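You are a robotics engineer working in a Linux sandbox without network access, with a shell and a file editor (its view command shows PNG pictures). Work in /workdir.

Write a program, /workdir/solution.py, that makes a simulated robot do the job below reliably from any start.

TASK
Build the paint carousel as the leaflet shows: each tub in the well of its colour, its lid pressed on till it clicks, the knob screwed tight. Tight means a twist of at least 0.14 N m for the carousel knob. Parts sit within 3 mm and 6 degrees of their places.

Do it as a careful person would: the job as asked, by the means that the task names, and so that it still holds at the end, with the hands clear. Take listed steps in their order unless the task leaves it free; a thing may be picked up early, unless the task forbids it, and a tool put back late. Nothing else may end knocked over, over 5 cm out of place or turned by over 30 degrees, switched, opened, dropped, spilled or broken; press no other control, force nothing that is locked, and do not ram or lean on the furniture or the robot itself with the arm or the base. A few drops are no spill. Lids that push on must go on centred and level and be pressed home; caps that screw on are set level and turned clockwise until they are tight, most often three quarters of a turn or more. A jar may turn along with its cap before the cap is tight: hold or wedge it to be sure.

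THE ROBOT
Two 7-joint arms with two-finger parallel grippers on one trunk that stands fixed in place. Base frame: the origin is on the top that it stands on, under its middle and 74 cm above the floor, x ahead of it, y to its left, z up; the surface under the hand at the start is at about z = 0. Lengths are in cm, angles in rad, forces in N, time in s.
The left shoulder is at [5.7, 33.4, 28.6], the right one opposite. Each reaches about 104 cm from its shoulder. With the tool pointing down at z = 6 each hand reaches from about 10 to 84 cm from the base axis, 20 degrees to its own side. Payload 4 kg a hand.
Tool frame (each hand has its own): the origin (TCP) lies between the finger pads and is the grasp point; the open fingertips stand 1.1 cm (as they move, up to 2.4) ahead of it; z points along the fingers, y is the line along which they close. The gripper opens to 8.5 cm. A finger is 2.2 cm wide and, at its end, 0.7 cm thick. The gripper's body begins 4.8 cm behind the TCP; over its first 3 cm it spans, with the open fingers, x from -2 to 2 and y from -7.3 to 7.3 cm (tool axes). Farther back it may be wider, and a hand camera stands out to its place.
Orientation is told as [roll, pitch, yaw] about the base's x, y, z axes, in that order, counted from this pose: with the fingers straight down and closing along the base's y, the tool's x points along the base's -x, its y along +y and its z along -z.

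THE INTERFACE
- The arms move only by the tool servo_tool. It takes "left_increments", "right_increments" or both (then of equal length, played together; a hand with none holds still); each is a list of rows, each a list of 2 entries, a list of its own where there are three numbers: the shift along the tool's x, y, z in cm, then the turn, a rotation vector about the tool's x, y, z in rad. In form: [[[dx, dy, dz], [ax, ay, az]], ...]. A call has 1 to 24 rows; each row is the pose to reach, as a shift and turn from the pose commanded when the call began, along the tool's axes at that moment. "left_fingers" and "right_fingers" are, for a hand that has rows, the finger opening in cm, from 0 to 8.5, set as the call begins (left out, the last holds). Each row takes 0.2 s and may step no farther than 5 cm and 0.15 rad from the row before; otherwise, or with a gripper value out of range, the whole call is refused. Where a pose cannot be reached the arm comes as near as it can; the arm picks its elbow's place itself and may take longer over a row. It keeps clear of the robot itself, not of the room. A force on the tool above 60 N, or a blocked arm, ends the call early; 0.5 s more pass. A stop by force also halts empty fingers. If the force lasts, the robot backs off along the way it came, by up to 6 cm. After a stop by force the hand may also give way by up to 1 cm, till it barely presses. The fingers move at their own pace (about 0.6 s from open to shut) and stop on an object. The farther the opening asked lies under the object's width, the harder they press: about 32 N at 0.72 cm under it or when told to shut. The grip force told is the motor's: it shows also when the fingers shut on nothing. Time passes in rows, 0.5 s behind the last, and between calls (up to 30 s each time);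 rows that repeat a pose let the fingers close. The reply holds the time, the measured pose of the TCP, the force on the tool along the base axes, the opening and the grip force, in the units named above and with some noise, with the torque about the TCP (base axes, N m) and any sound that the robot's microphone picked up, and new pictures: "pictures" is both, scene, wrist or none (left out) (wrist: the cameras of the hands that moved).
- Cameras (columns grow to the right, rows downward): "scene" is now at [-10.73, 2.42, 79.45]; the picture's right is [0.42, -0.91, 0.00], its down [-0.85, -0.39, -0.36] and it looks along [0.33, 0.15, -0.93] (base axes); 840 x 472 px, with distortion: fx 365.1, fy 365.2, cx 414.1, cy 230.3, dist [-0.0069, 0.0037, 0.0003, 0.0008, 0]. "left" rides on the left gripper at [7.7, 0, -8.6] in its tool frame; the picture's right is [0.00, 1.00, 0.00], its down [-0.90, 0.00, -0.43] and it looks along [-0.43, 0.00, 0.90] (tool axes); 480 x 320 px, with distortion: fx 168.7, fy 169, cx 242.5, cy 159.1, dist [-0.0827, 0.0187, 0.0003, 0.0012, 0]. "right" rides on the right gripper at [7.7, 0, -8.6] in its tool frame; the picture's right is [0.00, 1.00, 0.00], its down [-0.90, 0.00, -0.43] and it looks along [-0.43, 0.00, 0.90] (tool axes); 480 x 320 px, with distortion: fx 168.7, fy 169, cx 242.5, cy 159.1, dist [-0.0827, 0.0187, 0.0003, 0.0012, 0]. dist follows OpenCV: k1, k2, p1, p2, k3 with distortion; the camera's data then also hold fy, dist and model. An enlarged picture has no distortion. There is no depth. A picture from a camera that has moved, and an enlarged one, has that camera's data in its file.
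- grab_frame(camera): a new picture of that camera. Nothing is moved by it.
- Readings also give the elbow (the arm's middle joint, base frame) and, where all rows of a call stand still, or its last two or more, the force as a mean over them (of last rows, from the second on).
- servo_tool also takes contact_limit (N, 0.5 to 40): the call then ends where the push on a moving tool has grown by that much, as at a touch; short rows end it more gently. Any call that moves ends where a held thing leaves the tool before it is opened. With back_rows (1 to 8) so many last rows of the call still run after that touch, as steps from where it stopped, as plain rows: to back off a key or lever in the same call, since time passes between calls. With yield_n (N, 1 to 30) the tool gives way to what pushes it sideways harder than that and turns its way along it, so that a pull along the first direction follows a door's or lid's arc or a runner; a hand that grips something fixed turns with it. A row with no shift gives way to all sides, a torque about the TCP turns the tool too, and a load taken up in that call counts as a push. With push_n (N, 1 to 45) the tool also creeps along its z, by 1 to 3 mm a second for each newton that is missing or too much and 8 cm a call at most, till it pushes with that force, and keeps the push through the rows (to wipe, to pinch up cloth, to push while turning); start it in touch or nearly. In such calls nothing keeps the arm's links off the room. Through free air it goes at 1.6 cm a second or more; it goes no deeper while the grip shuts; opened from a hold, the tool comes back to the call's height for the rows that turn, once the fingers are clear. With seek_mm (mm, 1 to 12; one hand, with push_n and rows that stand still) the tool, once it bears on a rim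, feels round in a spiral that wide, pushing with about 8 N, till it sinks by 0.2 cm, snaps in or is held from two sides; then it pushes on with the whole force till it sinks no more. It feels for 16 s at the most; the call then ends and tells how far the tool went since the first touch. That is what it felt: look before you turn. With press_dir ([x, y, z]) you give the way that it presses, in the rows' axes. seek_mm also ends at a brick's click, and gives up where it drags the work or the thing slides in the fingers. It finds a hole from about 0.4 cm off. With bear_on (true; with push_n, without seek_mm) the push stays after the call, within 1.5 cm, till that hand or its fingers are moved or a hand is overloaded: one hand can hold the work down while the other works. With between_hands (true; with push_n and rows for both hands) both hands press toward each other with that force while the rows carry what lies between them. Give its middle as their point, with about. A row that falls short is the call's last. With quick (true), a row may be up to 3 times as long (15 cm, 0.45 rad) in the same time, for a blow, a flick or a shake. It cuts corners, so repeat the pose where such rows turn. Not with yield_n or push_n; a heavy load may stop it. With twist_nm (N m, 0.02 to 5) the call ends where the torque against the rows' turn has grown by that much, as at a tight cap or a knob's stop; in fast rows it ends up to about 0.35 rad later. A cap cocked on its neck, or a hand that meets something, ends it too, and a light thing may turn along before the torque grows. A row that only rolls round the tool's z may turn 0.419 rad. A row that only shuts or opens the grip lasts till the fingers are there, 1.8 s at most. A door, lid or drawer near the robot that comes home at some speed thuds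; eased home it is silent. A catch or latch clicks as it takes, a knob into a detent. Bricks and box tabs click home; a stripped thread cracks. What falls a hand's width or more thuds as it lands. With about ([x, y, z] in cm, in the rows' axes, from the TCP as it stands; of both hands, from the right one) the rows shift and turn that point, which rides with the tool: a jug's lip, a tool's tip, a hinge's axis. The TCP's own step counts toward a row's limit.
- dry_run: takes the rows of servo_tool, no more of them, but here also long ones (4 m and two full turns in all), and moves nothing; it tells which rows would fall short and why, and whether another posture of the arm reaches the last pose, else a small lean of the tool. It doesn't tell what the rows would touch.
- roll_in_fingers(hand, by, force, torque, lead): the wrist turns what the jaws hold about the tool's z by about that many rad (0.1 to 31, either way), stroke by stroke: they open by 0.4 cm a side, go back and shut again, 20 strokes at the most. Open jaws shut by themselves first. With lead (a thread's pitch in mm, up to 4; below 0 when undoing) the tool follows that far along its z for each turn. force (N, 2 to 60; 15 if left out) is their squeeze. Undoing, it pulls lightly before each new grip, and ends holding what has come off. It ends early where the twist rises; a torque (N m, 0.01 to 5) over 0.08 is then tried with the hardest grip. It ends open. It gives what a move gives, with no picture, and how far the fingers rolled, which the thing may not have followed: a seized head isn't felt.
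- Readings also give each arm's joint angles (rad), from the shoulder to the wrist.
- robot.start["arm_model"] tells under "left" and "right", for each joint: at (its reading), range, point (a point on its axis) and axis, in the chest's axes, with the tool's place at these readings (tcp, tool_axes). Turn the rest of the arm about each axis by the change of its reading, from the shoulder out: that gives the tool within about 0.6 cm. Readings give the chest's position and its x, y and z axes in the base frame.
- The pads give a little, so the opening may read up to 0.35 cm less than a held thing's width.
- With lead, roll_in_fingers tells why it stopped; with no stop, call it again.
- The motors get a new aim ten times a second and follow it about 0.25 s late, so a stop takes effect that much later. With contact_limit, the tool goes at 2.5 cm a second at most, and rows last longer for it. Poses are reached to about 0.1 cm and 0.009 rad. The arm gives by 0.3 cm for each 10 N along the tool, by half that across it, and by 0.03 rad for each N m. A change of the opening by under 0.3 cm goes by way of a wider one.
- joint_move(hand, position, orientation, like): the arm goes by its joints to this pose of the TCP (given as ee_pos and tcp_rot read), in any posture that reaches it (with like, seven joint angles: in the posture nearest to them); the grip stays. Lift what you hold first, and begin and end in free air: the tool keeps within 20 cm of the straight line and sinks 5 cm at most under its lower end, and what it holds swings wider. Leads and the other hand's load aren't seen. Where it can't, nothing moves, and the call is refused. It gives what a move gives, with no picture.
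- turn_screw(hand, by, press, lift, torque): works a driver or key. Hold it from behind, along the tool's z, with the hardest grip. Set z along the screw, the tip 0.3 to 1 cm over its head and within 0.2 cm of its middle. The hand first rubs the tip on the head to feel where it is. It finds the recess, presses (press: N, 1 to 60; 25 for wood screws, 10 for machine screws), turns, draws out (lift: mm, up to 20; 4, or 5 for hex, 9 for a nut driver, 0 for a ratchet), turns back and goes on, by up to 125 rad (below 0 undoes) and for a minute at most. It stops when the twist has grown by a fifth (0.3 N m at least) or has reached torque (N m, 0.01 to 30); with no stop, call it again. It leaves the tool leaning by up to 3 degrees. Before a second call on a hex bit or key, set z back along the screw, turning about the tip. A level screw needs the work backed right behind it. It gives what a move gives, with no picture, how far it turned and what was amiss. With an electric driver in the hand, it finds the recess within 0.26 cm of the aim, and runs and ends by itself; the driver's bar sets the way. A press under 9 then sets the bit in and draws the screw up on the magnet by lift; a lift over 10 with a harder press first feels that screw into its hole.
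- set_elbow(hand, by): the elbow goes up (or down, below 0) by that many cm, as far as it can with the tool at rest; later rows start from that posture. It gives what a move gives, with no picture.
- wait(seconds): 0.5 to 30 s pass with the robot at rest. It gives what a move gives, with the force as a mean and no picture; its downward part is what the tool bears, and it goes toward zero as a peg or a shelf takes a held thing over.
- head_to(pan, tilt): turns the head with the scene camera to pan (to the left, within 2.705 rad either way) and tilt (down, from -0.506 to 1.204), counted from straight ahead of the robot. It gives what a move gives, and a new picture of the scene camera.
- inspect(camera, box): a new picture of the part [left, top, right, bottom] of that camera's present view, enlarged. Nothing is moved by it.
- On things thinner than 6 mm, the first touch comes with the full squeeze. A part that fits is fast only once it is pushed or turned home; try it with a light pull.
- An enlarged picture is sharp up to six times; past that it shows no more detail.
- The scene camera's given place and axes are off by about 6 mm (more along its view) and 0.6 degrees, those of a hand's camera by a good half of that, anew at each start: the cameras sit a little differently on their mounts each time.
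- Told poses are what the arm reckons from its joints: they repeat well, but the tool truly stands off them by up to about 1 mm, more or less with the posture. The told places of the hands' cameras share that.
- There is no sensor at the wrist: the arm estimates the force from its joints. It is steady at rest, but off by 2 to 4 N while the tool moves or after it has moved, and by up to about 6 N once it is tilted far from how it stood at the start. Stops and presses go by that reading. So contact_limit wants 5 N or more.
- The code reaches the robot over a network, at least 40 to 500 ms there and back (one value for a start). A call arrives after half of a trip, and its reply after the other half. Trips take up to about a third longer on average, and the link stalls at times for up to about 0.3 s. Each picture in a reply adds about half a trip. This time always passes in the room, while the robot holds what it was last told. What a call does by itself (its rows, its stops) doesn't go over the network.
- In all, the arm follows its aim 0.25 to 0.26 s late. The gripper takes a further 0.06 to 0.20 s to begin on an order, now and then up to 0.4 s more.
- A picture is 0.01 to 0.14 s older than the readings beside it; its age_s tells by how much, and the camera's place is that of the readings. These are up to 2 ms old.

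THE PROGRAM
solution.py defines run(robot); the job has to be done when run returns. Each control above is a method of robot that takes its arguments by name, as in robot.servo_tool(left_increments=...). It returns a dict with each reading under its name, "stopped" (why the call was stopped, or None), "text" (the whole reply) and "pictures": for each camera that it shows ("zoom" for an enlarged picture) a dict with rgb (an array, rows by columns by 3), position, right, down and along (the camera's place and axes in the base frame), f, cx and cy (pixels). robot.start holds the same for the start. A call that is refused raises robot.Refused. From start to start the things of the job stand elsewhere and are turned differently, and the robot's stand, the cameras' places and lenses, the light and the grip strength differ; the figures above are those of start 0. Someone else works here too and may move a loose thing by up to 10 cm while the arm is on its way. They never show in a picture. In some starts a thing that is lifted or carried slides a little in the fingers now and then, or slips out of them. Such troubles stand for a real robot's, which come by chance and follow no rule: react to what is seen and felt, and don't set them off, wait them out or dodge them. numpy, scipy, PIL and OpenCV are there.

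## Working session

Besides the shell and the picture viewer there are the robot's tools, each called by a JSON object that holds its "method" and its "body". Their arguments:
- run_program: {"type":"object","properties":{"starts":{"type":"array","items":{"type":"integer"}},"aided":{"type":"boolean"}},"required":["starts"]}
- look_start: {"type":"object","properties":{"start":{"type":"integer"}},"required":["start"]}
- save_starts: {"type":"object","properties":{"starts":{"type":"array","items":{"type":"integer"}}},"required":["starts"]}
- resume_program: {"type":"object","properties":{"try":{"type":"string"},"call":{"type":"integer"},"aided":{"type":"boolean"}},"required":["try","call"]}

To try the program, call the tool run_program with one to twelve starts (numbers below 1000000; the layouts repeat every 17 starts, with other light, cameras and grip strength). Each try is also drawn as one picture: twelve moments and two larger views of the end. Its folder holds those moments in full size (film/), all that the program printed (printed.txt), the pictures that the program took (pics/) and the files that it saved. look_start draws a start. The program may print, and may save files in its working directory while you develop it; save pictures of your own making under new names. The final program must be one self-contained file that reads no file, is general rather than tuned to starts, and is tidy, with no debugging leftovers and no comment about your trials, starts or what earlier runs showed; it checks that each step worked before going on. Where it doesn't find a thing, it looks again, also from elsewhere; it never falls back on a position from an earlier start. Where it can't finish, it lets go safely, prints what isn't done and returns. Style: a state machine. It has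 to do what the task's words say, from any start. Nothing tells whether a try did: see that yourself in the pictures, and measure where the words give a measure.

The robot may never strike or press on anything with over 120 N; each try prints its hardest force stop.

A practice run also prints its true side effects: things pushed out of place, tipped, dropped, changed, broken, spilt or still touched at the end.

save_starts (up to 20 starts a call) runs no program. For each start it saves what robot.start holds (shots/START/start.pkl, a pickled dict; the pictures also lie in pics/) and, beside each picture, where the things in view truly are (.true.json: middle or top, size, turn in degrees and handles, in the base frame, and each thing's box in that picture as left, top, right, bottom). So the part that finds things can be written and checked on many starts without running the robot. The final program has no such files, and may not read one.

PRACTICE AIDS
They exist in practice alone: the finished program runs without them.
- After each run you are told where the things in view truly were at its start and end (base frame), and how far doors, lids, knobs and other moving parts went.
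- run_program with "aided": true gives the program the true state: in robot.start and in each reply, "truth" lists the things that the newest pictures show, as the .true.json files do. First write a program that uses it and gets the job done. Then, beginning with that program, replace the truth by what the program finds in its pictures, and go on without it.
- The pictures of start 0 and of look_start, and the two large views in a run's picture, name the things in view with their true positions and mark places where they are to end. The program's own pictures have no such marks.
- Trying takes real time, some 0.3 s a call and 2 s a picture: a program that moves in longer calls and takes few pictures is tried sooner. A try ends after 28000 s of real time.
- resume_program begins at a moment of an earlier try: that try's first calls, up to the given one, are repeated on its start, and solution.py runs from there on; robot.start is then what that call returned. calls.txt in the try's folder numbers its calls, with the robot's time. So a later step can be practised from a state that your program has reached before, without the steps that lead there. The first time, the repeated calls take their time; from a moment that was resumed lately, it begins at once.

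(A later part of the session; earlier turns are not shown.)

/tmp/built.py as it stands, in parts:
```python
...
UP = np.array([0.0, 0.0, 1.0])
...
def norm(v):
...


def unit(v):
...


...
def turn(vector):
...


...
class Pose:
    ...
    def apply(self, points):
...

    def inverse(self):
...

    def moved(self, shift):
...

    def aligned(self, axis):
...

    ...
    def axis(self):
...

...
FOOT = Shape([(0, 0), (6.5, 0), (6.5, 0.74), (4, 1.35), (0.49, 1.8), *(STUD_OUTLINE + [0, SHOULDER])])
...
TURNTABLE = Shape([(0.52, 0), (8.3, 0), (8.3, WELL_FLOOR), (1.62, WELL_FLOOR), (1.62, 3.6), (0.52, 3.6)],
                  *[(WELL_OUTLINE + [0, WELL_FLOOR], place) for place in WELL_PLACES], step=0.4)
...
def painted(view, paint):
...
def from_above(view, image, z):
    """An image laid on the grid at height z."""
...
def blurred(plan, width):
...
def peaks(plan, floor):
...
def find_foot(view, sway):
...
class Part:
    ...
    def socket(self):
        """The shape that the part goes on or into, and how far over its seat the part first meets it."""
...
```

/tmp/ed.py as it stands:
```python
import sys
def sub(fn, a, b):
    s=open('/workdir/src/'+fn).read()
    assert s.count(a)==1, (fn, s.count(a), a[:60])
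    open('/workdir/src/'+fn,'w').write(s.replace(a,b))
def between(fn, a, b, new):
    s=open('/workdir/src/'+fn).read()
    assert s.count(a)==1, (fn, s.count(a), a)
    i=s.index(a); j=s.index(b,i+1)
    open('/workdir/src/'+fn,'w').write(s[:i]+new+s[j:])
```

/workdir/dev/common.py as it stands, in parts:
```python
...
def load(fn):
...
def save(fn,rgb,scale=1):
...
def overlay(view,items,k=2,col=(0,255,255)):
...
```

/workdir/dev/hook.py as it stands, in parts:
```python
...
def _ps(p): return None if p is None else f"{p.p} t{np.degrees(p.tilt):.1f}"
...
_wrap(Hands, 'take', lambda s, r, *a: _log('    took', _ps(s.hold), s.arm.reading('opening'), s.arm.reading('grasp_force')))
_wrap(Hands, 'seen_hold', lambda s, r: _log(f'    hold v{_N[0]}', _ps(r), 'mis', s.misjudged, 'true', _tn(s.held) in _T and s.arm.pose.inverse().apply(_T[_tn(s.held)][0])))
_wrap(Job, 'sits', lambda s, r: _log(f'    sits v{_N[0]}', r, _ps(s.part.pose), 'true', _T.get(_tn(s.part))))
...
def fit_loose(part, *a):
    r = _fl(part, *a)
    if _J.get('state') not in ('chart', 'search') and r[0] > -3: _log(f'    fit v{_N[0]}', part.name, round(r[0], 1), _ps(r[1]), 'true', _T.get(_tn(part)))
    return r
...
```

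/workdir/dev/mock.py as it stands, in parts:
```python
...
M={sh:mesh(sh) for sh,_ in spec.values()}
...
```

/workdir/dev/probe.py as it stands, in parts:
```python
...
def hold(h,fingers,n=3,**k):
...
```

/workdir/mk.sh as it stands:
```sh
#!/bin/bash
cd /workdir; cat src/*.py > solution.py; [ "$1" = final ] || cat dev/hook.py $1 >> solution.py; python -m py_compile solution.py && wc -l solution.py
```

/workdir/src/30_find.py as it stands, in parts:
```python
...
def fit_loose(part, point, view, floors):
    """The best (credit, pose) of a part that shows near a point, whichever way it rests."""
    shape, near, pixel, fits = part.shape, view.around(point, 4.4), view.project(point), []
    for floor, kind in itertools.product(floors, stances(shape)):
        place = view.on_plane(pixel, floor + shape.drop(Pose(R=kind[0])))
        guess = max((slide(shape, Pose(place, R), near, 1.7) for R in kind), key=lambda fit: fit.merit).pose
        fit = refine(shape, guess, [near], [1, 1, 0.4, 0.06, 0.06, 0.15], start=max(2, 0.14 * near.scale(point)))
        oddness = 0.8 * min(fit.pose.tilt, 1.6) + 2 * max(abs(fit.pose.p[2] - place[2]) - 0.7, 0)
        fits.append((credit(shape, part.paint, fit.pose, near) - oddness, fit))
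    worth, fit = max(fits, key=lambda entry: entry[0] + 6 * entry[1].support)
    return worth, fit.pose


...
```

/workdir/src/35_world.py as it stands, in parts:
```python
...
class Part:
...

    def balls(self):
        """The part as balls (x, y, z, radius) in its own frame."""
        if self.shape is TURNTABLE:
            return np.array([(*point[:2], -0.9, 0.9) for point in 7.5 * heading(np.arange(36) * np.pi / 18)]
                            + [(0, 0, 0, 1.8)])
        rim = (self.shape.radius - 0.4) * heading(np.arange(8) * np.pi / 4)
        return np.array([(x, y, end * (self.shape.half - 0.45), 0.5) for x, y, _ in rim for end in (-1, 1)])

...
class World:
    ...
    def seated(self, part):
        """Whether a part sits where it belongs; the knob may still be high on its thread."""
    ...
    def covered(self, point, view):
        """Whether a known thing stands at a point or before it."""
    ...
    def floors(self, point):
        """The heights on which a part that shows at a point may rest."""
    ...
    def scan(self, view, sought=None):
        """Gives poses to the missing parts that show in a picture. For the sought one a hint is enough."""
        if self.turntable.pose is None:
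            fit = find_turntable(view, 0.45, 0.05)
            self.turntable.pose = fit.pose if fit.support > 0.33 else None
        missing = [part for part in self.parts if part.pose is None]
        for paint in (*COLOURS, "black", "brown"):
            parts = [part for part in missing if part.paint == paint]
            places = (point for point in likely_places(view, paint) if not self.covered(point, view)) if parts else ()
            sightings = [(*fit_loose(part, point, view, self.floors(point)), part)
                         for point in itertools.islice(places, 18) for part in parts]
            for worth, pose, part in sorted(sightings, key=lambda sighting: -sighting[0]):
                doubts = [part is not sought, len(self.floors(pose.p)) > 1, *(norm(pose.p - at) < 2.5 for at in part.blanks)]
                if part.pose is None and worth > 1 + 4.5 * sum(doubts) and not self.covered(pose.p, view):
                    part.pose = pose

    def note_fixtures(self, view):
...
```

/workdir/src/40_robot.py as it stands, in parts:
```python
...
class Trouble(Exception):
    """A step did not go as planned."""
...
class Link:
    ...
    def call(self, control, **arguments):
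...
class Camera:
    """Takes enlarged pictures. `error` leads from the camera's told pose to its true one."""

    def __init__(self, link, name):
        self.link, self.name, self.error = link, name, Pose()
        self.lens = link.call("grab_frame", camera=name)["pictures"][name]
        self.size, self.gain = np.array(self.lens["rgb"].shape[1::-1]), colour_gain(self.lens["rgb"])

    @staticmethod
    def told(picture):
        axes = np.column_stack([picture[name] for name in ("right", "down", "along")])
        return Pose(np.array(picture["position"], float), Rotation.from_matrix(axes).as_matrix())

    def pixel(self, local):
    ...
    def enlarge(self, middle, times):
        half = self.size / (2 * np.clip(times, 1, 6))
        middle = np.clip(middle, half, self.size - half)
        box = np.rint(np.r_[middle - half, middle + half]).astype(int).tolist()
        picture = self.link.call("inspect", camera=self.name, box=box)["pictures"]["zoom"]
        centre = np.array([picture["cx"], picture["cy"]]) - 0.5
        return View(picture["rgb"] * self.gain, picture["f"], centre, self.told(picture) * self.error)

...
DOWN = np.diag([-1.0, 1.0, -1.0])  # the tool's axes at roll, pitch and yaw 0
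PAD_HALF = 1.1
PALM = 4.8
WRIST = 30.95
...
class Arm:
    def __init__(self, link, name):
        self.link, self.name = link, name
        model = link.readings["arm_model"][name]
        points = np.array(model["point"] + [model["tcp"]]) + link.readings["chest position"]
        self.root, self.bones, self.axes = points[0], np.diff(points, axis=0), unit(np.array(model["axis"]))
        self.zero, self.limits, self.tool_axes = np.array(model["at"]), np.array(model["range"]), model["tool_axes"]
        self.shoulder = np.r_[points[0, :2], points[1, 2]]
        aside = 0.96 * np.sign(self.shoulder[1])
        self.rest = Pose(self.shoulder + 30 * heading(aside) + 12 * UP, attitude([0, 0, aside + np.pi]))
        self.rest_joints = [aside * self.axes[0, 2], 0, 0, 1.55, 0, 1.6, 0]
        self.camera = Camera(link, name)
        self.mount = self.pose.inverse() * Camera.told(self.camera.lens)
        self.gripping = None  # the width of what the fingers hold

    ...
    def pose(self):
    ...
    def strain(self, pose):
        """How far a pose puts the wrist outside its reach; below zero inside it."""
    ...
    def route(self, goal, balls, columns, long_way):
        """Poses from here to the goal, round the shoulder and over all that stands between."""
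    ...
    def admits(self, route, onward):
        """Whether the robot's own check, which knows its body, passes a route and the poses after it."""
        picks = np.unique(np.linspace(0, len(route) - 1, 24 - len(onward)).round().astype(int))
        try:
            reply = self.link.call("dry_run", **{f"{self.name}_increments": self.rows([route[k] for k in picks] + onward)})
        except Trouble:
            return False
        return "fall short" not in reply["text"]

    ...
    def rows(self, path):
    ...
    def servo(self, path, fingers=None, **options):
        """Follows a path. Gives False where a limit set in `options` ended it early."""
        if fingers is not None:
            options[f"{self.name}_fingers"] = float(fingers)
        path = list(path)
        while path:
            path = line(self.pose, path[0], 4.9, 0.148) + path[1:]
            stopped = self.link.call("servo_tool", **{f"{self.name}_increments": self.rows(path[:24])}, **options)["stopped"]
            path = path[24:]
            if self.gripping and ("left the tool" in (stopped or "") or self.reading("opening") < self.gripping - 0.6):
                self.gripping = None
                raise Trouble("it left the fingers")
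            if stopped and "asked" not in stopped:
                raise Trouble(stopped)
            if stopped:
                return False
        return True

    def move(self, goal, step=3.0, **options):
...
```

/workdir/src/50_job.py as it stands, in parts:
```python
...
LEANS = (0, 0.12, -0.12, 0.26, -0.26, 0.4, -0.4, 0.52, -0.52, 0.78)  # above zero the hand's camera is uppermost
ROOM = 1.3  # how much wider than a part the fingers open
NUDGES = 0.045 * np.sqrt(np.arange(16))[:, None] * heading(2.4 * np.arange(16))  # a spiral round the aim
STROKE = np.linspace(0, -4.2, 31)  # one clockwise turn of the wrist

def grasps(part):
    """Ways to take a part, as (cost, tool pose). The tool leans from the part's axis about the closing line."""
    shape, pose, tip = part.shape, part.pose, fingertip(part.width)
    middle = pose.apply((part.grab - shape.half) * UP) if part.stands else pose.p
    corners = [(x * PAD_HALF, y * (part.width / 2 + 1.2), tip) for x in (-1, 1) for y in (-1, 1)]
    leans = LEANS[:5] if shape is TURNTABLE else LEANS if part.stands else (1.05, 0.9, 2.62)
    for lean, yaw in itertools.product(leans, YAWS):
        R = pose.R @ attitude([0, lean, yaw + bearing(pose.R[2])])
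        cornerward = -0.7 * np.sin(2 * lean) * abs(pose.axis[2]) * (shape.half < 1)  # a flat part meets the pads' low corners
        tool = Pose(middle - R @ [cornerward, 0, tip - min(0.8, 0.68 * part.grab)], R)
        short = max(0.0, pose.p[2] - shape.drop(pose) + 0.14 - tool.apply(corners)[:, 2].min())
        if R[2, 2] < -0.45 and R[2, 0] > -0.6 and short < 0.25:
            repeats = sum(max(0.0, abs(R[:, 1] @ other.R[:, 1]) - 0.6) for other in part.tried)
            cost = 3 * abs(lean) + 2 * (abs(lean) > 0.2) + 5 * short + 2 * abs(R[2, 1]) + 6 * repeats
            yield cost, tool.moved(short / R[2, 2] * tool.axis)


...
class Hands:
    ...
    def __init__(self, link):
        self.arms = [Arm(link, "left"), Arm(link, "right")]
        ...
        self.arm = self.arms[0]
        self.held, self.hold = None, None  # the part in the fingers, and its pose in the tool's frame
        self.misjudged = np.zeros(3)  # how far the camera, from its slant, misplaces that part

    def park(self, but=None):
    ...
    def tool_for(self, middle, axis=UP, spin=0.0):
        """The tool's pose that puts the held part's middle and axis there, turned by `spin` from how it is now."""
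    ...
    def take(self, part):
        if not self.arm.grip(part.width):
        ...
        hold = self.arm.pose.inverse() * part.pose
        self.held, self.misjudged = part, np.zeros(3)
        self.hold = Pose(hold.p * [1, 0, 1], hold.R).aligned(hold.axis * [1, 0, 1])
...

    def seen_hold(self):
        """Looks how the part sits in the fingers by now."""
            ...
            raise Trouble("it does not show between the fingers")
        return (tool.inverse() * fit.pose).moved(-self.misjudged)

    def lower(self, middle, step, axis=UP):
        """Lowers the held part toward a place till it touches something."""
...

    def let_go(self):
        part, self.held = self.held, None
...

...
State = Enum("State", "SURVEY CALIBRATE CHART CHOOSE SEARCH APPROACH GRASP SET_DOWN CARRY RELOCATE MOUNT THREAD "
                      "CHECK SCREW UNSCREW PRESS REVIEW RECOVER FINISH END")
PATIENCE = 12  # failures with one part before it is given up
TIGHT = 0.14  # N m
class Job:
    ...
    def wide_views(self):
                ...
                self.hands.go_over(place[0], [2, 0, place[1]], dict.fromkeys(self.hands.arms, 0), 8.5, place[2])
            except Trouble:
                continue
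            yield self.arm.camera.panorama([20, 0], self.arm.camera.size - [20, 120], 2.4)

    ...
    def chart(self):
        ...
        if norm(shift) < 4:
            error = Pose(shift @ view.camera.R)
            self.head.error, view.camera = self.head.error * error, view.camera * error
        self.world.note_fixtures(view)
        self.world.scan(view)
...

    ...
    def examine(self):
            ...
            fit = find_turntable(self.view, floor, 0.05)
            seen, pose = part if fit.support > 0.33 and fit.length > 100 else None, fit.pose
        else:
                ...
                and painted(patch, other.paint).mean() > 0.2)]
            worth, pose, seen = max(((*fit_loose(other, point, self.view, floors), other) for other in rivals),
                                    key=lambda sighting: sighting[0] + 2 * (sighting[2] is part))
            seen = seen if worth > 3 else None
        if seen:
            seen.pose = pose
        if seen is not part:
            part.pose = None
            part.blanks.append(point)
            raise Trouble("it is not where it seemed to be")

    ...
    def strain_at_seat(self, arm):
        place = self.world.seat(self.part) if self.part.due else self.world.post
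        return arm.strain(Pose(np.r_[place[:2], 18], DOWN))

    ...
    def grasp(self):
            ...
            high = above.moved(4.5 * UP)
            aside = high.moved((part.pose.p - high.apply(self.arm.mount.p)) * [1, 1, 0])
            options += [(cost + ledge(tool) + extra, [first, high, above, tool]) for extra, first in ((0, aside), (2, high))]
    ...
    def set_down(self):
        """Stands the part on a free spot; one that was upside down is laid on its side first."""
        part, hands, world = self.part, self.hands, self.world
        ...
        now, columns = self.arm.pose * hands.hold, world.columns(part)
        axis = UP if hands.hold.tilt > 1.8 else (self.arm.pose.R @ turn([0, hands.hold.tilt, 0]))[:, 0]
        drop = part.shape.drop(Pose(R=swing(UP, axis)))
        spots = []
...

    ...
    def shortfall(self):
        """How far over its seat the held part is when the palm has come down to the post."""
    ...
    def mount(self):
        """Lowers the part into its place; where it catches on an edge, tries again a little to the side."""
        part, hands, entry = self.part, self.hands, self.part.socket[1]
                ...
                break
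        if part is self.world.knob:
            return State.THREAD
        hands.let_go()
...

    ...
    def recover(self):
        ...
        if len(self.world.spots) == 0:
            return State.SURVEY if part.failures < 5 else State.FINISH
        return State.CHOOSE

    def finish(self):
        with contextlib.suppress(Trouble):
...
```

```bash
cd /tmp; cat > e1.py <<'EOF'
from ed import *
R,J='40_robot.py','50_job.py'
sub(R,'''    """Takes enlarged pictures. `error` leads from the camera's told pose to its true one."""

    def __init__(self, link, name):
        self.link, self.name, self.error = link, name, Pose()
''','''    """Takes enlarged pictures. `offset` (in the base frame) and `error` (in its own) lead from the camera's
    told pose to its true one."""

    def __init__(self, link, name):
        self.link, self.name, self.offset, self.error = link, name, np.zeros(3), Pose()
''')
sub(R,'self.told(picture) * self.error)','self.told(picture).moved(self.offset) * self.error)')
sub(R,'''        self.mount = self.pose.inverse() * Camera.told(self.camera.lens)
''','''        told = Camera.told(self.camera.lens)
        self.mount, self.camera.offset = Pose(LENS, self.pose.R.T @ told.R), self.pose.apply(LENS) - told.p
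''')
sub(R,'PAD_HALF = 1.1\n','LENS = np.array([7.69, 0.0, -8.61])  # the hand\'s camera in the tool\'s frame\nPAD_HALF = 1.1\n')
sub(R,'if stopped and "asked" not in stopped:','if stopped and "asked" not in stopped and "seek_mm" not in options:')
sub(J,'''            error = Pose(shift @ view.camera.R)
            self.head.error, view.camera = self.head.error * error, view.camera * error
''','''            self.head.offset, view.camera = self.head.offset + shift, view.camera.moved(shift)
''')
sub(J,'''        self.misjudged = np.zeros(3)  # how far the camera, from its slant, misplaces that part
''','')
between(J,'''        self.held, self.misjudged = part''','''    def seen_hold''','''        self.held, self.hold = part, Pose(hold.p * [1, 0, 1], hold.R).aligned(hold.axis * [1, 0, 1])

''')
sub(J,'return (tool.inverse() * fit.pose).moved(-self.misjudged)','return tool.inverse() * fit.pose')
between(J,'NUDGES =','STROKE =','')
between(J,'''    def lower(self, middle''','    def let_go','')
between(J,'''        """Lowers the part into its place; where''','''        if part is self.world.knob:
            return State.THREAD''','''        """Lowers the part into its place; where it catches on an edge, feels round for the way in."""
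        part, hands, arm, entry = self.part, self.hands, self.arm, self.part.socket[1]
        rest, place = entry if part is self.world.knob else self.shortfall(), self.aim.copy()
        for gap in (0.8, 0.4):
            arm.move(hands.tool_for(place + (entry + gap) * UP), 1.5)
        for _ in range(4):
            arm.move(hands.tool_for(place + rest * UP), 0.12, contact_limit=7)
            if hands.bottom > part.floor + rest + 0.25:
                arm.servo([arm.pose] * 2, push_n=7, seek_mm=4)
            if hands.bottom < part.floor + rest + 0.25:
                break
            place[:2] = (arm.pose * hands.hold).p[:2]
        else:
            raise Trouble("it does not go in")
''')
import re
s=open('/workdir/src/'+J).read().replace('self.arm.mount.p','LENS'); open('/workdir/src/'+J,'w').write(s)
h=open('/workdir/dev/hook.py').read().replace("'mis', s.misjudged","'mis', r.p - s.hold.p"); open('/workdir/dev/hook.py','w').write(h)
EOF
python e1.py; cd /workdir; ./mk.sh; cat dev/mock.py; grep -n "TROUBLE\|^\[[0-9]*\] [A-Z]" runs/018_start25/log.txt | sed -n 15,50p | cut -c1-150; grep -A4 "CARRY knob" runs/018_start25/log.txt | head -20 | cut -c1-250
```

```text
1624 solution.py
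"""usage: mock.py layout [seed] [faults]  - crude stand-in robot for finding code and planning errors"""
import os,sys; os.environ['OMP_NUM_THREADS']=os.environ['OPENBLAS_NUM_THREADS']='1'
import pickle,json,glob,runpy,numpy as np,cv2
cv2.setNumThreads(1)
lay=int(sys.argv[1]); seed=int(sys.argv[2]) if len(sys.argv)>2 else 0; faults=sys.argv[3] if len(sys.argv)>3 else ''
d=f'/tmp/mock/{lay}_{seed}'; os.system(f'rm -rf {d}; mkdir -p {d}'); os.chdir(d); rng=np.random.default_rng(seed*100+lay)
G=runpy.run_path('/workdir/solution.py'); globals().update({k:v for k,v in G.items() if k[0]!='_'})
T={}
for f in glob.glob(f'/workdir/shots/{lay}/pics/*.true.json'):
    for t in json.load(open(f))['things']:
        if 'size' in t or t['name'] not in T: T[t['name']]=t
RGB=dict(red=(190,45,50),yellow=(235,195,50),green=(70,150,70),blue=(55,95,175),purple=(140,75,180))
spec={'carousel foot':(FOOT,(70,100,85)),'bearing ring':(RING,(170,105,45)),'carousel turntable':(TURNTABLE,(230,228,215)),'carrying grip':(GRIP,(215,175,130)),'carousel knob':(KNOB,(65,65,68))}
for c in COLOURS: spec[f'{c} paint tub']=(TUB,RGB[c]); spec[f'{c} tub lid']=(LID,RGB[c])
P={}
for n,(sh,_) in spec.items():
    t=T.get(n,{'centre':[13.1,44.3,sh.half]}); R=turn(np.radians(t.get('yaw',0)-90)*UP)
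    P[n]=Pose(np.array(t['centre'],float),turn(np.radians(t.get('tilt',0))*heading(rng.uniform(0,6.3)))@R)
if 'r' in faults:
    for n,(sh,_) in spec.items():
        while sh.radius<3:
            p=np.r_[rng.uniform([8,-30],[48,60]) if lay!=8 else rng.uniform([12,-25],[88,14]),sh.half]
            if all(norm((p-q.p)[:2])>spec[m][0].radius+3.2 for m,q in P.items() if m!=n) and min(norm(p[:2]-[5.7,33.4]),norm(p[:2]-[5.7,-33.4]),norm(p[:2])+1.5)>10: P[n]=Pose(p); break
lc=np.array(T.get('carousel leaflet',{'centre':[61,14,0]})['centre'])*[1,1,0]; LR=turn((lay==8)*np.pi/2*UP)
LEAF=Pose(lc,LR).apply([[-9.65,-21,0],[-9.65,21,0],[3.8,21,26.5],[3.8,-21,26.5]])
def mesh(sh):
    a=np.linspace(0,2*np.pi,49); Q=[];N=[]
    for x,y,r,z,dr,dz in sh.faces:
        A=[x,y,z]+r*heading(a); B=[x,y,z+dz]+(r+dr)*heading(a); Q.append(np.stack([A[:-1],A[1:],B[1:],B[:-1]],1)); N.append(unit(dz*heading(a[1:]-.065)-dr*UP))
    return np.vstack(Q),np.vstack(N)
M={sh:mesh(sh) for sh,_ in spec.values()}
def render(cam,f,c,size):
    v=View(np.zeros((2,2,3)),2*f,2*np.array(c)-.5,cam); im=np.full((size[1]*2,size[0]*2,3),(175,150,112),np.uint8); L=[]
    if ((LEAF-cam.p)@cam.axis>1).all(): cv2.fillConvexPoly(im,v.project(LEAF).astype(np.int32),(205,205,200))
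    for n,(sh,col) in spec.items():
        Q=P[n].apply(M[sh][0]); N=M[sh][1]@P[n].R.T; px=v.project(Q); m=Q.mean(1)
        ok=(((cam.p-m)*N).sum(1)>0)&((Q-cam.p)@cam.axis>1).all(1)&(px.max(1)>0).all(1)&(px.min(1)<2*np.array(size)).all(1)
        C=np.tile(col,(len(m),1)); l=M[sh][0].mean(1)
        if sh is FOOT: C[l[:,2]>4.5]=(190,190,195)
        if sh is TURNTABLE:
            for w,cc in zip(WELL_PLACES,COLOURS): C[(norm((l-w)[:,:2])<2.1)&(l[:,2]>-1)]=RGB[cc]
        L+=[(z,p,np.multiply(col,s).tolist()) for col,z,p,s in zip(C[ok],m[ok,2],(px[ok]*16).astype(np.int32),(.7+.3*N[:,2]+.06*N[:,0]-.03*(P[n].p[2]+sh.half-m[:,2])*(sh is not FOOT))[ok])]
    for _,p,col in sorted(L,key=lambda e:e[0]): cv2.fillConvexPoly(im,p,col,8,4)
    return np.clip(cv2.resize(im,tuple(size),interpolation=cv2.INTER_AREA)+rng.normal(0,1.5,(size[1],size[0],1)),0,255).astype(np.uint8)
def floor_at(n):
    p=P[n].p; post=P['carousel foot'].p; sh=spec[n][0]; r=norm((p-post)[:2])
    if r<.3 and sh in(RING,TURNTABLE,GRIP,KNOB): return {RING:1.8,TURNTABLE:2.9,GRIP:6.5,KNOB:11.02-.77*Mock.turned/37.7}[sh]
    if r<8.3 and P['carousel turntable'].p[2]>4: return 7.05 if sh is LID and norm((p-P[n.replace('tub lid','paint tub')].p)[:2])<.3 else 3.7
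    return 0
class Mock:
    turned=0
    class Refused(Exception): pass
    def __init__(s):
        s.start=pickle.load(open(f'/workdir/shots/{lay}/start.pkl','rb')); s.r={k:v for k,v in s.start.items() if k!='pictures'}; s.held={}; s.moves=0
        s.head=Camera.told(s.start['pictures']['scene']); s.mount={h:s.pose(h).inverse()*Camera.told(s.start['pictures'][h]) for h in('left','right')}
        s.err={h:Pose(rng.normal(0,.3,3),turn(rng.normal(0,.004,3))) for h in('left','right','scene')}; s.K={h:Arm(Link(s),h) for h in s.mount}
    def pose(s,h): return Pose(np.array(s.r[h+'_ee_pos']),attitude(s.r[h+'_tcp_rot']))
    def pic(s,c,f,ctr):
        cam=s.head if c=='scene' else s.pose(c)*s.mount[c]; L=s.start['pictures'][c]
        return dict(L,rgb=render(cam*s.err[c],f,ctr,L['rgb'].shape[1::-1]),f=f,cx=ctr[0],cy=ctr[1],dist=[0]*5,position=cam.p,right=cam.R[:,0],down=cam.R[:,1],along=cam.R[:,2])
    def grab_frame(s,camera): L=s.start['pictures'][camera]; return dict(text='',pictures={camera:s.pic(camera,L['f'],(L['cx'],L['cy']))})
    def inspect(s,camera,box):
        L=s.start['pictures'][camera]; k=L['rgb'].shape[1]/(box[2]-box[0]); s.r['time']+=.6
        return dict(text='',pictures={'zoom':s.pic(camera,L['f']*k,((L['cx']-box[0])*k,(L['cy']-box[1])*k))})
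    def reply(s,stopped=None,**k): s.r['time']+=.8; return dict(s.r,stopped=stopped,text='',pictures={},**k)
    def head_to(s,pan,tilt):
        s.head=Pose(np.array([-9.3,0,80.2]),np.array([[0,-np.sin(tilt),np.cos(tilt)],[-1,0,0],[0,-np.cos(tilt),-np.sin(tilt)]])); return dict(s.reply(),**s.grab_frame('scene'))
    def put(s,h,g,q):
        for _ in range(30):
            pt,ax,fr=s.K[h].skeleton(q); e=np.r_[(g.p-pt[7])/100,Rotation.from_matrix(g.R@fr.T).as_rotvec()]
            if norm(e)<1e-4: break
            J=np.hstack([np.cross(ax,pt[7]-pt[:7])/100,ax]); q=np.clip(q+J@np.linalg.solve(J.T@J+1e-4*np.eye(6),e*min(1,.3/norm(e))),*s.K[h].limits.T)
        s.r.update({h+'_joint angles':q,h+'_ee_pos':pt[7],h+'_tcp_rot':angles_of(Pose(pt[7],fr))})
    def joint_move(s,hand,position,orientation,like): s.put(hand,Pose(np.array(position),attitude(orientation)),np.array(like)); s.r['time']+=5; return s.reply()
    def dry_run(s,**k): return dict(text='')
    def wait(s,seconds): return s.reply()
    def roll_in_fingers(s,hand,by,**k):
        r=min(by,37.7-Mock.turned); Mock.turned+=r; n='carousel knob'; P[n]=Pose(np.r_[P[n].p[:2],floor_at(n)+.9]); s.held.pop(hand,0); s.r[hand+'_opening']=4.8
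        return s.reply('the twist at the wrist rose to the torque asked for' if r<by else None,**{'fingers rolled':r})
    def scatter(s,n,R,far):
        for _ in range(99):
            p=P[n].p+rng.uniform(0,far)*heading(rng.uniform(0,7))
            if all(norm((p-q.p)[:2])>spec[m][0].radius+spec[n][0].radius+.5 for m,q in P.items() if m!=n) and ((p-lc)@LR)[0]<-10-spec[n][0].radius and p[0]>13: break
        P[n]=Pose(np.r_[p[:2],spec[n][0].drop(Pose(R=R))],R); print('  mock put',n,P[n].p.round(1),round(np.degrees(P[n].tilt)))
    def servo_tool(s,**k):
        h='left' if 'left_increments' in k else 'right'; base=s.pose(h); rows=k[h+'_increments']; assert len(rows)<=24; json.dumps(k)
        if h+'_fingers' in k:
            w=s.r[h+'_opening']=k[h+'_fingers']
            if h in s.held: n,_=s.held.pop(h); P[n]=P[n].moved((floor_at(n)+spec[n][0].drop(P[n])-P[n].p[2])*UP)
            for n,(sh,_) in spec.items():
                l=base.inverse()*P[n]; wd=3.25 if sh is TURNTABLE else 2*sh.radius
                if 0<w<wd<5 and norm(l.p-[0,0,2.2])<1.5: s.held[h]=(n,Pose(l.p*[1,0,1],l.R)); s.r[h+'_opening']=wd-.06
        last=Pose()
        for d,a in rows:
            g=Pose(np.array(d),turn(a)); s.r['time']+=.2
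            if norm(g.p-last.p)>5 or Rotation.from_matrix(g.R@last.R.T).magnitude()>.15: raise s.Refused('step')
            last=g; s.put(h,base*g,np.array(s.r[h+'_joint angles']))
            if h in s.held:
                n,l=s.held[h]; P[n]=s.pose(h)*l; sh=spec[n][0]
                if 'twist_nm' in k and Mock.turned>37.6: s.r[h+'_wrist_torque']=[0,0,.3]; return s.reply('the torque grew by the amount asked')
                if 'contact_limit' in k and P[n].p[2]-(sh.half if P[n].tilt<.1 else sh.drop(P[n]))<floor_at(n): return s.reply('the force on the tool changed by as much as was asked')
                if 'd' in faults and len(k)==1 and rng.random()<.008 and floor_at(n)==0:
                    del s.held[h]; s.r[h+'_opening']-=.9; s.scatter(n,turn(rng.choice({TUB:[0,1,1,2],GRIP:[0,1],TURNTABLE:[0]}.get(sh,[0,2]))*np.pi/2*heading(rng.uniform(0,7))),10); return s.reply('the held thing left the tool')
            elif 'm' in faults and s.moves<3 and 12<s.pose(h).p[2]<16 and rng.random()<.02:
                n=min(P,key=lambda n:norm(P[n].p-s.pose(h).p))
                if floor_at(n)==0 and (n!='carousel foot' or floor_at('bearing ring')==0): s.moves+=1; s.scatter(n,np.eye(3),10)
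        s.r[h+'_wrist_torque']=[0,0,0]
        if 'push_n' in k and h in s.held: Mock.turned=min(37.7,Mock.turned+rows[-1][1][2])
        return s.reply(**({'heard':'snap'} if 'push_n' in k and h not in s.held else {}))
m=Mock(); run(m); print('mock',lay,seed,'time',round(m.r['time']),'not placed:',[n for n in P if floor_at(n)==0 and 'foot' not in n]); os.system('' if 'k' in faults else 'rm -f *.pkl')
56:[148] GRASP carrying grip 
61:[158] CARRY carrying grip 
66:[163] MOUNT carrying grip [51.74  4.23  8.3 ]
67:[174] CHECK carrying grip 
70:[176] APPROACH knob [ 42.23 -12.8    1.04] t0.7
73:[178] GRASP knob 
78:[188] CARRY knob 
97:[188]   !!! TROUBLE carry knob no clear way leads there [ 42.68 -12.84   5.58]
98:[188] RECOVER knob 
99:[192] CARRY knob 
118:[192]   !!! TROUBLE carry knob no clear way leads there [ 42.68 -12.82   9.02]
119:[192] RECOVER knob 
120:[192] CARRY knob 
139:[192]   !!! TROUBLE carry knob no clear way leads there [ 42.68 -12.82   9.02]
140:[192] RECOVER knob 
141:[192] SET_DOWN knob 
145:[206] APPROACH knob [ 36.63 -16.73   0.86] t0.4
148:[224] GRASP knob 
153:[235] CARRY knob 
172:[235]   !!! TROUBLE carry knob no clear way leads there [ 36.8  -16.55   5.57]
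173:[235] RECOVER knob 
174:[239] CARRY knob 
193:[239]   !!! TROUBLE carry knob no clear way leads there [ 36.77 -16.5    8.98]
194:[239] RECOVER knob 
195:[242] CARRY knob 
214:[242]   !!! TROUBLE carry knob no clear way leads there [ 36.78 -16.52   8.97]
215:[242] RECOVER knob 
216:[245] SET_DOWN knob 
220:[253] APPROACH knob [ 36.57 -16.82   0.89] t0.0
223:[255] GRASP knob 
228:[265] CARRY knob 
249:[265]   !!! TROUBLE carry knob no clear way leads there [ 36.64 -16.79   5.64]
250:[265] RECOVER knob 
251:[269] CARRY knob 
272:[269]   !!! TROUBLE carry knob no clear way leads there [ 36.6  -16.78   8.96]
273:[269] RECOVER knob 
[188] CARRY knob 
[188]       dry right hand would fall short: row 10, 11, 12, 13, 20, 21, 22 (row 10: joint 7 at its end (1 is at the shoulder); short by 0.4 cm and 0.977 rad; another posture o
[188]       dry right hand would fall short: row 11, 12, 13, 14, 15, 19, 20, 21 (row 11: joint 7 at its end (1 is at the shoulder); short by 0.5 cm and 1.117 rad; another postu
[188]       dry right hand would fall short: row 11, 12, 13, 14, 15, 16, 17, 18, 19, 20 (row 11: joint 7 at its end (1 is at the shoulder); short by 0.5 cm and 1.222 rad; anoth
[188]       dry right hand would fall short: row 10, 11, 12, 13, 14, 20, 21 (row 10: joint 7 at its end (1 is at the shoulder); short by 0.8 cm and 1.1 rad; another posture of 
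--
[192] CARRY knob 
[192]       dry right hand would fall short: row 9, 10, 11, 12, 13, 20, 21, 22 (row 9: joint 6, 7 at its end (1 is at the shoulder); short by 0.7 cm and 1.169 rad; another post
[192]       dry right hand would fall short: row 11, 12, 13, 14, 15, 19, 20, 21 (row 11: joint 7 at its end (1 is at the shoulder); short by 0.3 cm and 1.117 rad; another postu
[192]       dry right hand would fall short: row 11, 12, 13, 14, 15, 16, 17, 18, 19, 20 (row 11: joint 7 at its end (1 is at the shoulder); short by 0.5 cm and 1.222 rad; anoth
[192]       dry right hand would fall short: row 10, 11, 12, 13, 14, 20, 21 (row 10: joint 7 at its end (1 is at the shoulder); short by 0.6 cm and 1.1 rad; another posture of 
--
[192] CARRY knob 
[192]       dry right hand would fall short: row 9, 10, 11, 12, 13, 20, 21, 22 (row 9: joint 6, 7 at its end (1 is at the shoulder); short by 0.7 cm and 1.169 rad; another post
[192]       dry right hand would fall short: row 11, 12, 13, 14, 15, 19, 20, 21 (row 11: joint 7 at its end (1 is at the shoulder); short by 0.3 cm and 1.117 rad; another postu
[192]       dry right hand would fall short: row 11, 12, 13, 14, 15, 16, 17, 18, 19, 20 (row 11: joint 7 at its end (1 is at the shoulder); short by 0.5 cm and 1.222 rad; anoth
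[192]       dry right hand would fall short: row 10, 11, 12, 13, 14, 20, 21 (row 10: joint 7 at its end (1 is at the shoulder); short by 0.6 cm and 1.1 rad; another posture of 
--
[235] CARRY knob 
[235]       dry left hand would fall short: row 17, 18 (row 17: joint 7 at its end (1 is at the shoulder); short by 0.2 cm and 1.047 rad; another posture of the arm reaches the
```

```bash
cd /workdir; grep -h "dry" runs/018_*/log.txt | sed 's/.*(row [0-9]*: //' | cut -c1-32 | sort | uniq -c | sort -rn | head; grep -B12 -A12 -m1 "TROUBLE carry turntable" runs/018_start28/log.txt | cut -c1-230; grep "TROUBLE\|at \|SET_D" runs/018_start28/log.txt | sed -n 12,45p | cut -c1-170
```

```text
    182 joint 7 at its end (1 is at the 
     65 joint 6, 7 at its end (1 is at t
     10 the arm would meet the robot's b
[198] CHECK bearing ring 
[200]     sits v21 True [17.94 14.81  2.32] t0.3 true ([17.9, 14.8, 2.4], 0, -157.0)
[200]     supports [0.54, 0.54]
[200] APPROACH turntable [40.53 45.76  2.29] t0.2
[214]     at left [40.4  45.73 12.26] [ 0.  -0.  -2.1] q [-0.6  0.4 -0.3  2.   0.2  0.7 -0.9]
[214]     supports [0.71]
[214] GRASP turntable 
[217]     at left [36.45 38.99 12.35] [-0.01  0.   -2.08] q [-0.4  0.3 -0.3  2.2  0.2  0.6 -1. ]
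[226]     hold v25 [-0.24  0.11  2.5 ] t179.7 mis [0. 0. 0.] true [-0.14 -0.03  2.43]
[226]     took [-0.04 -0.    2.55] t179.8 3.28 32.4
[229]     supports [0.62, 0.62, 0.64, 0.6, 0.19, 0.16]
[229] CARRY turntable 
[229]   !!! TROUBLE carry turntable no clear way leads there [40.44 45.61  8.08]
[229] RECOVER turntable 
[230] CARRY turntable 
[230]   !!! TROUBLE carry turntable no clear way leads there [40.38 45.58  9.01]
[230] RECOVER turntable 
[230] CARRY turntable 
[230]   !!! TROUBLE carry turntable no clear way leads there [40.38 45.58  9.01]
[230] RECOVER turntable 
[230] SET_DOWN turntable 
[230]     hold v26 [-0.04  0.11  2.55] t179.7 mis [-0.2   0.   -0.04] true [-0.12 -0.02  2.41]
[234]     at left [36.55 32.74  6.36] [ 0.    0.   -2.09] q [-0.2  0.5 -0.2  2.3  0.3  0.4 -1.3]
[237]       call servo {'contact_limit': 7} stopped in row 12 (left hand): the force on the tool changed  [36.6, 32.85, 5.12] F [-2.2, 1.2, 1.4] T [-0.23, -0.37, 0.01] 
[240]     supports [0.6, 0.17, 0.16]
[164]     at right [16.48 29.81  9.49] [-0.   -0.12  2.78] q [ 1.1  1.  -0.6  1.   0.4  1.2 -2. ]
[178]     at right [11.08 17.41 16.19] [ 0.   -0.13  2.77] q [ 1.   0.7 -0.7  1.5  0.3  1.  -2.1]
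[214]     at left [40.4  45.73 12.26] [ 0.  -0.  -2.1] q [-0.6  0.4 -0.3  2.   0.2  0.7 -0.9]
[217]     at left [36.45 38.99 12.35] [-0.01  0.   -2.08] q [-0.4  0.3 -0.3  2.2  0.2  0.6 -1. ]
[229]   !!! TROUBLE carry turntable no clear way leads there [40.44 45.61  8.08]
[230]   !!! TROUBLE carry turntable no clear way leads there [40.38 45.58  9.01]
[230]   !!! TROUBLE carry turntable no clear way leads there [40.38 45.58  9.01]
[230] SET_DOWN turntable 
[234]     at left [36.55 32.74  6.36] [ 0.    0.   -2.09] q [-0.2  0.5 -0.2  2.3  0.3  0.4 -1.3]
[243]     at left [36.63 32.72 12.57] [ 0.01  0.   -2.1 ] q [-0.2  0.3 -0.3  2.2  0.1  0.6 -1.2]
[246]     at left [32.21 26.44 12.37] [-0.01  0.01 -2.13] q [-0.   0.3 -0.3  2.3  0.2  0.6 -1.4]
[257]   !!! TROUBLE carry turntable no clear way leads there [36.59 32.8   8.1 ]
[258]   !!! TROUBLE carry turntable no clear way leads there [36.59 32.79  9.03]
[258]   !!! TROUBLE carry turntable no clear way leads there [36.59 32.79  9.03]
[258] SET_DOWN turntable 
[261]     at left [36.36 32.83  6.17] [ 0.   -0.   -2.14] q [-0.2  0.5 -0.2  2.3  0.2  0.4 -1.2]
[286]     at right [36.91 31.46 12.32] [-0.   -0.11  1.57] q [ 1.   1.1 -0.2  0.6  0.1  1.3 -2.7]
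[293]     at right [32.15 27.99 12.33] [-0.    0.12 -2.3 ] q [ 1.   1.  -0.6  1.   0.6  1.2 -0.6]
[309]     at right [13.04  5.14 17.8 ] [ 0.    0.12 -2.05] q [ 0.8  0.4 -0.8  2.   0.5  0.8 -0.8]
[336]     at right [45.78 23.46 11.71] [-0.01 -0.   -2.09] q [ 0.8  1.2 -0.6  0.6  0.6  1.5 -0.1]
[340]     at right [42.21 16.64 11.55] [ 0.    0.01 -2.09] q [ 0.7  1.  -0.7  1.1  0.6  1.2 -0.2]
[356]     at right [14.03  8.16 17.19] [-0.    0.   -2.09] q [ 0.9  0.5 -0.8  1.8  0.4  1.  -0.7]
[379]     at right [20.04 37.79 10.96] [-0.    0.11 -1.57] q [ 1.2  1.2 -0.7  0.6  0.7  1.4 -0. ]
[383]     at right [20.99 32.46 10.21] [ 0.01  0.12 -1.47] q [ 1.1  1.1 -0.8  1.   0.7  1.2 -0. ]
[392]   !!! TROUBLE grasp knob the fingers met something [20.21 39.02  3.14]
[396]     at right [20.22 37.84 10.65] [-0.    0.12 -1.56] q [ 1.2  1.2 -0.7  0.6  0.7  1.3 -0. ]
[400]     at right [23.39 37.49 10.2 ] [ 0.    0.4  -0.47] q [ 1.   1.4 -1.1  0.4  0.6  1.5  1.3]
[412] SET_DOWN knob 
[418]     at right [28.02 -2.44  4.79] [-0.    0.41 -0.46] q [-0.   1.1 -1.1  1.9  0.7  0.8  1.3]
[427]     at right [27.72 -2.4  11.85] [ 0.01 -0.01 -0.52] q [ 0.2  0.7 -1.1  2.   0.8  0.9  0.9]
[432]     at right [34.08 -6.5  10.93] [-0.01  0.   -0.57] q [ 0.1  0.7 -1.   2.   0.8  0.9  1.1]
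[448]     at right [24.26 10.58 15.92] [-0.   -0.   -0.57] q [ 0.6  0.8 -1.   1.6  0.7  1.2  0.8]
[494]     at right [17.98 14.83 15.76] [0.   0.   1.31] q [ 1.6  0.6  0.4  1.6 -0.3  1.  -2.9]
[563]     at right [18.01 14.72 15.6 ] [0.   0.   1.31] q [ 1.6  0.6  0.5  1.6 -0.3  1.  -2.9]
```

```bash
cd /tmp; cat > e2.py <<'EOF'
from ed import *
R,J,F,W='40_robot.py','50_job.py','30_find.py','35_world.py'
between(R,'''        try:
            reply = self.link.call("dry_run"''','''        except Trouble:
            return False''','''        rows = self.rows([route[k] for k in picks] + onward)
        for before, row in zip(rows, rows[1:]):  # past half a turn, the turns count on
            laps = row[1] + 2 * np.pi * np.outer([0, -1, 1], unit(np.array(row[1])))
            row[1] = laps[norm(laps - before[1]).argmin()].tolist()
        try:
            reply = self.link.call("dry_run", **{f"{self.name}_increments": rows})
''')
sub(J,'return arm.strain(Pose(np.r_[place[:2], 18], DOWN))','return max(arm.strain(Pose(np.r_[place[:2], z], DOWN)) for z in (6.5, 18))')
sub(J,'''    leans = LEANS[:5] if shape is TURNTABLE else LEANS if part.stands else (1.05, 0.9, 2.62)
''','''    righting = (1.05, 0.9, 1.57, -1.57) if pose.tilt < 2.3 else (2.62,)
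    leans = LEANS[:5] if shape is TURNTABLE else LEANS if part.stands else righting
''')
sub(J,'''        axis = UP if hands.hold.tilt > 1.8 else (self.arm.pose.R @ turn([0, hands.hold.tilt, 0]))[:, 0]
''','''        axis = UP if hands.hold.tilt > 1.8 else unit(np.cross(UP, self.arm.pose.R[:, 1]) * hands.hold.axis[0])
''')
sub(J,'''"""Stands the part on a free spot; one that was upside down is laid on its side first."""''','''"""Stands the part on a free spot, or lays it there if it is not held from its upper end."""''')
sub(F,'''    worth, fit = max(fits, key=lambda entry: entry[0] + 6 * entry[1].support)
    return worth, fit.pose
''','''    return max(fits, key=lambda entry: entry[0] + 6 * entry[1].support)
''')
sub(F,'The best (credit, pose) of','The best (credit, fit) of')
sub(W,'''            for worth, pose, part in sorted(sightings, key=lambda sighting: -sighting[0]):
                doubts = [part is not sought, len(self.floors(pose.p)) > 1, *(norm(pose.p - at) < 2.5 for at in part.blanks)]
                if part.pose is None and worth > 1 + 4.5 * sum(doubts) and not self.covered(pose.p, view):
                    part.pose = pose
''','''            for worth, fit, part in sorted(sightings, key=lambda sighting: -sighting[0]):
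                place = fit.pose.p
                doubts = [part is not sought, len(self.floors(place)) > 1, *(norm(place - at) < 2.5 for at in part.blanks)]
                if part.pose is None and worth > 1 + 4.5 * sum(doubts) and not self.covered(place, view):
                    part.pose = fit.pose
''')
sub(J,'seen, pose = part if fit.support > 0.33 and fit.length > 100 else None, fit.pose','seen = part if fit.support > 0.33 and fit.length > 100 else None')
sub(J,'''            worth, pose, seen = max(((*fit_loose(other, point, self.view, floors), other) for other in rivals),
                                    key''','''            worth, fit, seen = max(((*fit_loose(other, point, self.view, floors), other) for other in rivals),
                                   key''')
sub(J,'seen.pose = pose','seen.pose = fit.pose')
h=open('/workdir/dev/hook.py').read().replace("round(r[0], 1), _ps(r[1])","round(r[0], 1), round(r[1].support, 2), _ps(r[1].pose)"); open('/workdir/dev/hook.py','w').write(h)
EOF
python e2.py; cd /workdir; cat > /tmp/t1.py <<'EOF'
import sys,re; sys.path.insert(0,'dev')
from common import *
w=World([(0,0,1,1)]); PP={p.name:p for p in w.parts}
def tn(n): return {'turntable':'carousel turntable','knob':'carousel knob'}.get(n,n.replace(' tub',' paint tub').replace(' lid',' tub lid'))
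R={}
for f in sorted(glob.glob('runs/018_*/v*approach_look.pkl')):
    v=load(f); M=v.meta; p=PP[M['part']]
    if p.shape is TURNTABLE: continue
    worth,fit=fit_loose(p,M['pose'][0],v,[0,0.9])
    T=M['truth'].get(tn(p.name)); ok=T and norm(fit.pose.p-T[0])<0.6
    R.setdefault((p.name.split()[-1],bool(ok)),[]).append((round(float(fit.support),2),round(float(worth))))
for k,v in R.items(): print(k,len(v),sorted(v)[:12])
EOF
python /tmp/t1.py
```

```text
('ring', True) 10 [(0.71, 22), (0.74, 23), (0.74, 25), (0.75, 25), (0.77, 20), (0.77, 25), (0.79, 23), (0.79, 27), (0.8, 26), (0.86, 26)]
('tub', True) 31 [(0.52, 9), (0.54, 15), (0.62, 20), (0.71, 27), (0.72, 14), (0.72, 31), (0.73, 14), (0.73, 28), (0.73, 31), (0.75, 25), (0.75, 27), (0.75, 30)]
('grip', True) 10 [(0.79, 19), (0.8, 18), (0.8, 20), (0.81, 22), (0.82, 20), (0.82, 22), (0.84, 21), (0.84, 23), (0.84, 23), (0.85, 24)]
('knob', True) 14 [(0.84, 15), (0.84, 17), (0.87, 17), (0.88, 17), (0.89, 17), (0.89, 17), (0.89, 21), (0.91, 17), (0.91, 21), (0.92, 18), (0.93, 18), (0.93, 19)]
('lid', True) 25 [(0.65, 14), (0.65, 16), (0.66, 17), (0.7, 15), (0.7, 17), (0.73, 17), (0.73, 17), (0.73, 18), (0.74, 16), (0.74, 17), (0.75, 19), (0.76, 19)]
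('ring', False) 13 [(0.11, -11), (0.2, -5), (0.32, 1), (0.42, 7), (0.42, 7), (0.42, 7), (0.42, 8), (0.42, 8), (0.43, 6), (0.43, 7), (0.43, 7), (0.43, 8)]
('tub', False) 2 [(0.04, -34), (0.21, 7)]
('grip', False) 1 [(0.14, -10)]
('knob', False) 1 [(0.07, -35)]
```

```bash
cd /tmp; cat > e3.py <<'EOF'
from ed import *
R,J,F,W='40_robot.py','50_job.py','30_find.py','35_world.py'
sub(J,'seen = seen if worth > 3 else None','seen = seen if worth + 25 * min(fit.support - 0.66, 0) > 3 else None')
sub(J,'PATIENCE = 12 ','PATIENCE = 18 ')
sub(J,'''            part.pose = None
            part.blanks.append(point)
''','''            part.lose()
''')
sub(W,'''    def balls(self):''','''    def lose(self):
        self.blanks.append(self.pose.p)
        self.pose = None

    def balls(self):''')
sub(J,'''            return State.SURVEY if part.failures < 5 else State.FINISH
''','''            return State.SURVEY if part.failures < 5 else State.FINISH
        if part.failures % 5 == 0 and part.pose and not self.world.seated(part):
            part.lose()
''')
EOF
python e3.py; cd /workdir; ./mk.sh; (timeout 570 python dev/mock.py 8 > /tmp/m8.txt 2>&1 &) ; timeout 570 python dev/mock.py 11 > /tmp/m11.txt 2>&1; sleep 20; tail /tmp/m8.txt /tmp/m11.txt
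```

```text
1634 solution.py
==> /tmp/m8.txt <==
relocate, turntable: the carousel did not show where it was
relocate, turntable: the carousel did not show where it was
relocate, turntable: the carousel did not show where it was
The carousel is built.
mock 8 0 time 786 not placed: []

==> /tmp/m11.txt <==
The carousel is built.
mock 11 0 time 793 not placed: []
```

```bash
cd /workdir; grep -A22 -m1 "CARRY turntable" /tmp/mock/8_0/log.txt | cut -c1-160; grep -h -A5 "CARRY turntable" runs/018*/log.txt | grep supports
```

```text
[132] CARRY turntable 
[135]     at right [48.21 14.4  17.72] [-0.    0.    1.91] q [ 0.6  1.  -0.6  0.9  0.5  1.4 -2.3]
[135]     locate v21 False [51.75  4.41  0.  ]
[135]     supports [0.24]
[135] RELOCATE turntable 
[138]     at right [47.75 11.34 28.  ] [-0.    0.    2.09] q [ 0.6  0.8 -0.6  0.8  0.5  1.6 -2.1]
[138]     locate v22 1 [51.76  4.41  0.  ]
[138]   !!! TROUBLE relocate turntable the carousel did not show where it was [47.75 11.34 28.  ]
[138] RECOVER turntable 
[138] CARRY turntable 
[140]     at right [46.46 13.59 17.72] [ 0.   -0.    2.09] q [ 0.6  0.9 -0.6  1.   0.5  1.4 -2.2]
[140]     locate v23 False [51.76  4.41  0.  ]
[140]     supports [0.25]
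[140] RELOCATE turntable 
[143]     at right [47.76 11.33 28.  ] [-0.    0.    2.09] q [ 0.6  0.8 -0.6  0.8  0.5  1.6 -2.1]
[143]     locate v24 1 [51.76  4.4   0.  ]
[143]   !!! TROUBLE relocate turntable the carousel did not show where it was [47.76 11.33 28.  ]
[143] RECOVER turntable 
[143] CARRY turntable 
[145]     at right [46.46 13.58 17.72] [ 0.   -0.    2.09] q [ 0.6  0.9 -0.6  1.   0.5  1.4 -2.2]
[145]     locate v25 False [51.76  4.4   0.  ]
[145]     supports [0.25]
[145] RELOCATE turntable 
[299]     supports [0.71, 0.52, 0.56, 0.19, 0.18]
[301]     supports [0.77, 0.51, 0.51, 0.17, 0.16]
[130]     supports [0.74, 0.63, 0.5, 0.18, 0.19]
[313]     supports [0.75, 0.51, 0.56, 0.2, 0.2]
[174]     supports [0.74, 0.57, 0.56, 0.2, 0.16]
```

```bash
cd /workdir; (timeout 100 python dev/mock.py 8 0 k > /tmp/m8.txt 2>&1); ls /tmp/mock/8_0 | wc -l; cat > /tmp/t1.py <<'EOF'
import sys,re; sys.path.insert(0,'dev')
from common import *
v=load(glob.glob('/tmp/mock/8_0/v021*')[0]); M=v.meta
v.screens=[(TURNTABLE,Pose(*M['tool'])*Pose(*M['hold']))]
print(peaks(blurred(from_above(v, painted(v, "slate"), 1.0), 3.5), 0.3)[:4])
f=find_foot(v,0.05); print(f.pose.p,f.support)
save('pics/a.png',overlay(v,[(FOOT,f.pose)]))
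EOF
python /tmp/t1.py
```

```text
144
[[52.2  2.7  0. ]]
[51.55195571  5.01365479  5.49059927] 0.24049560867478006
```

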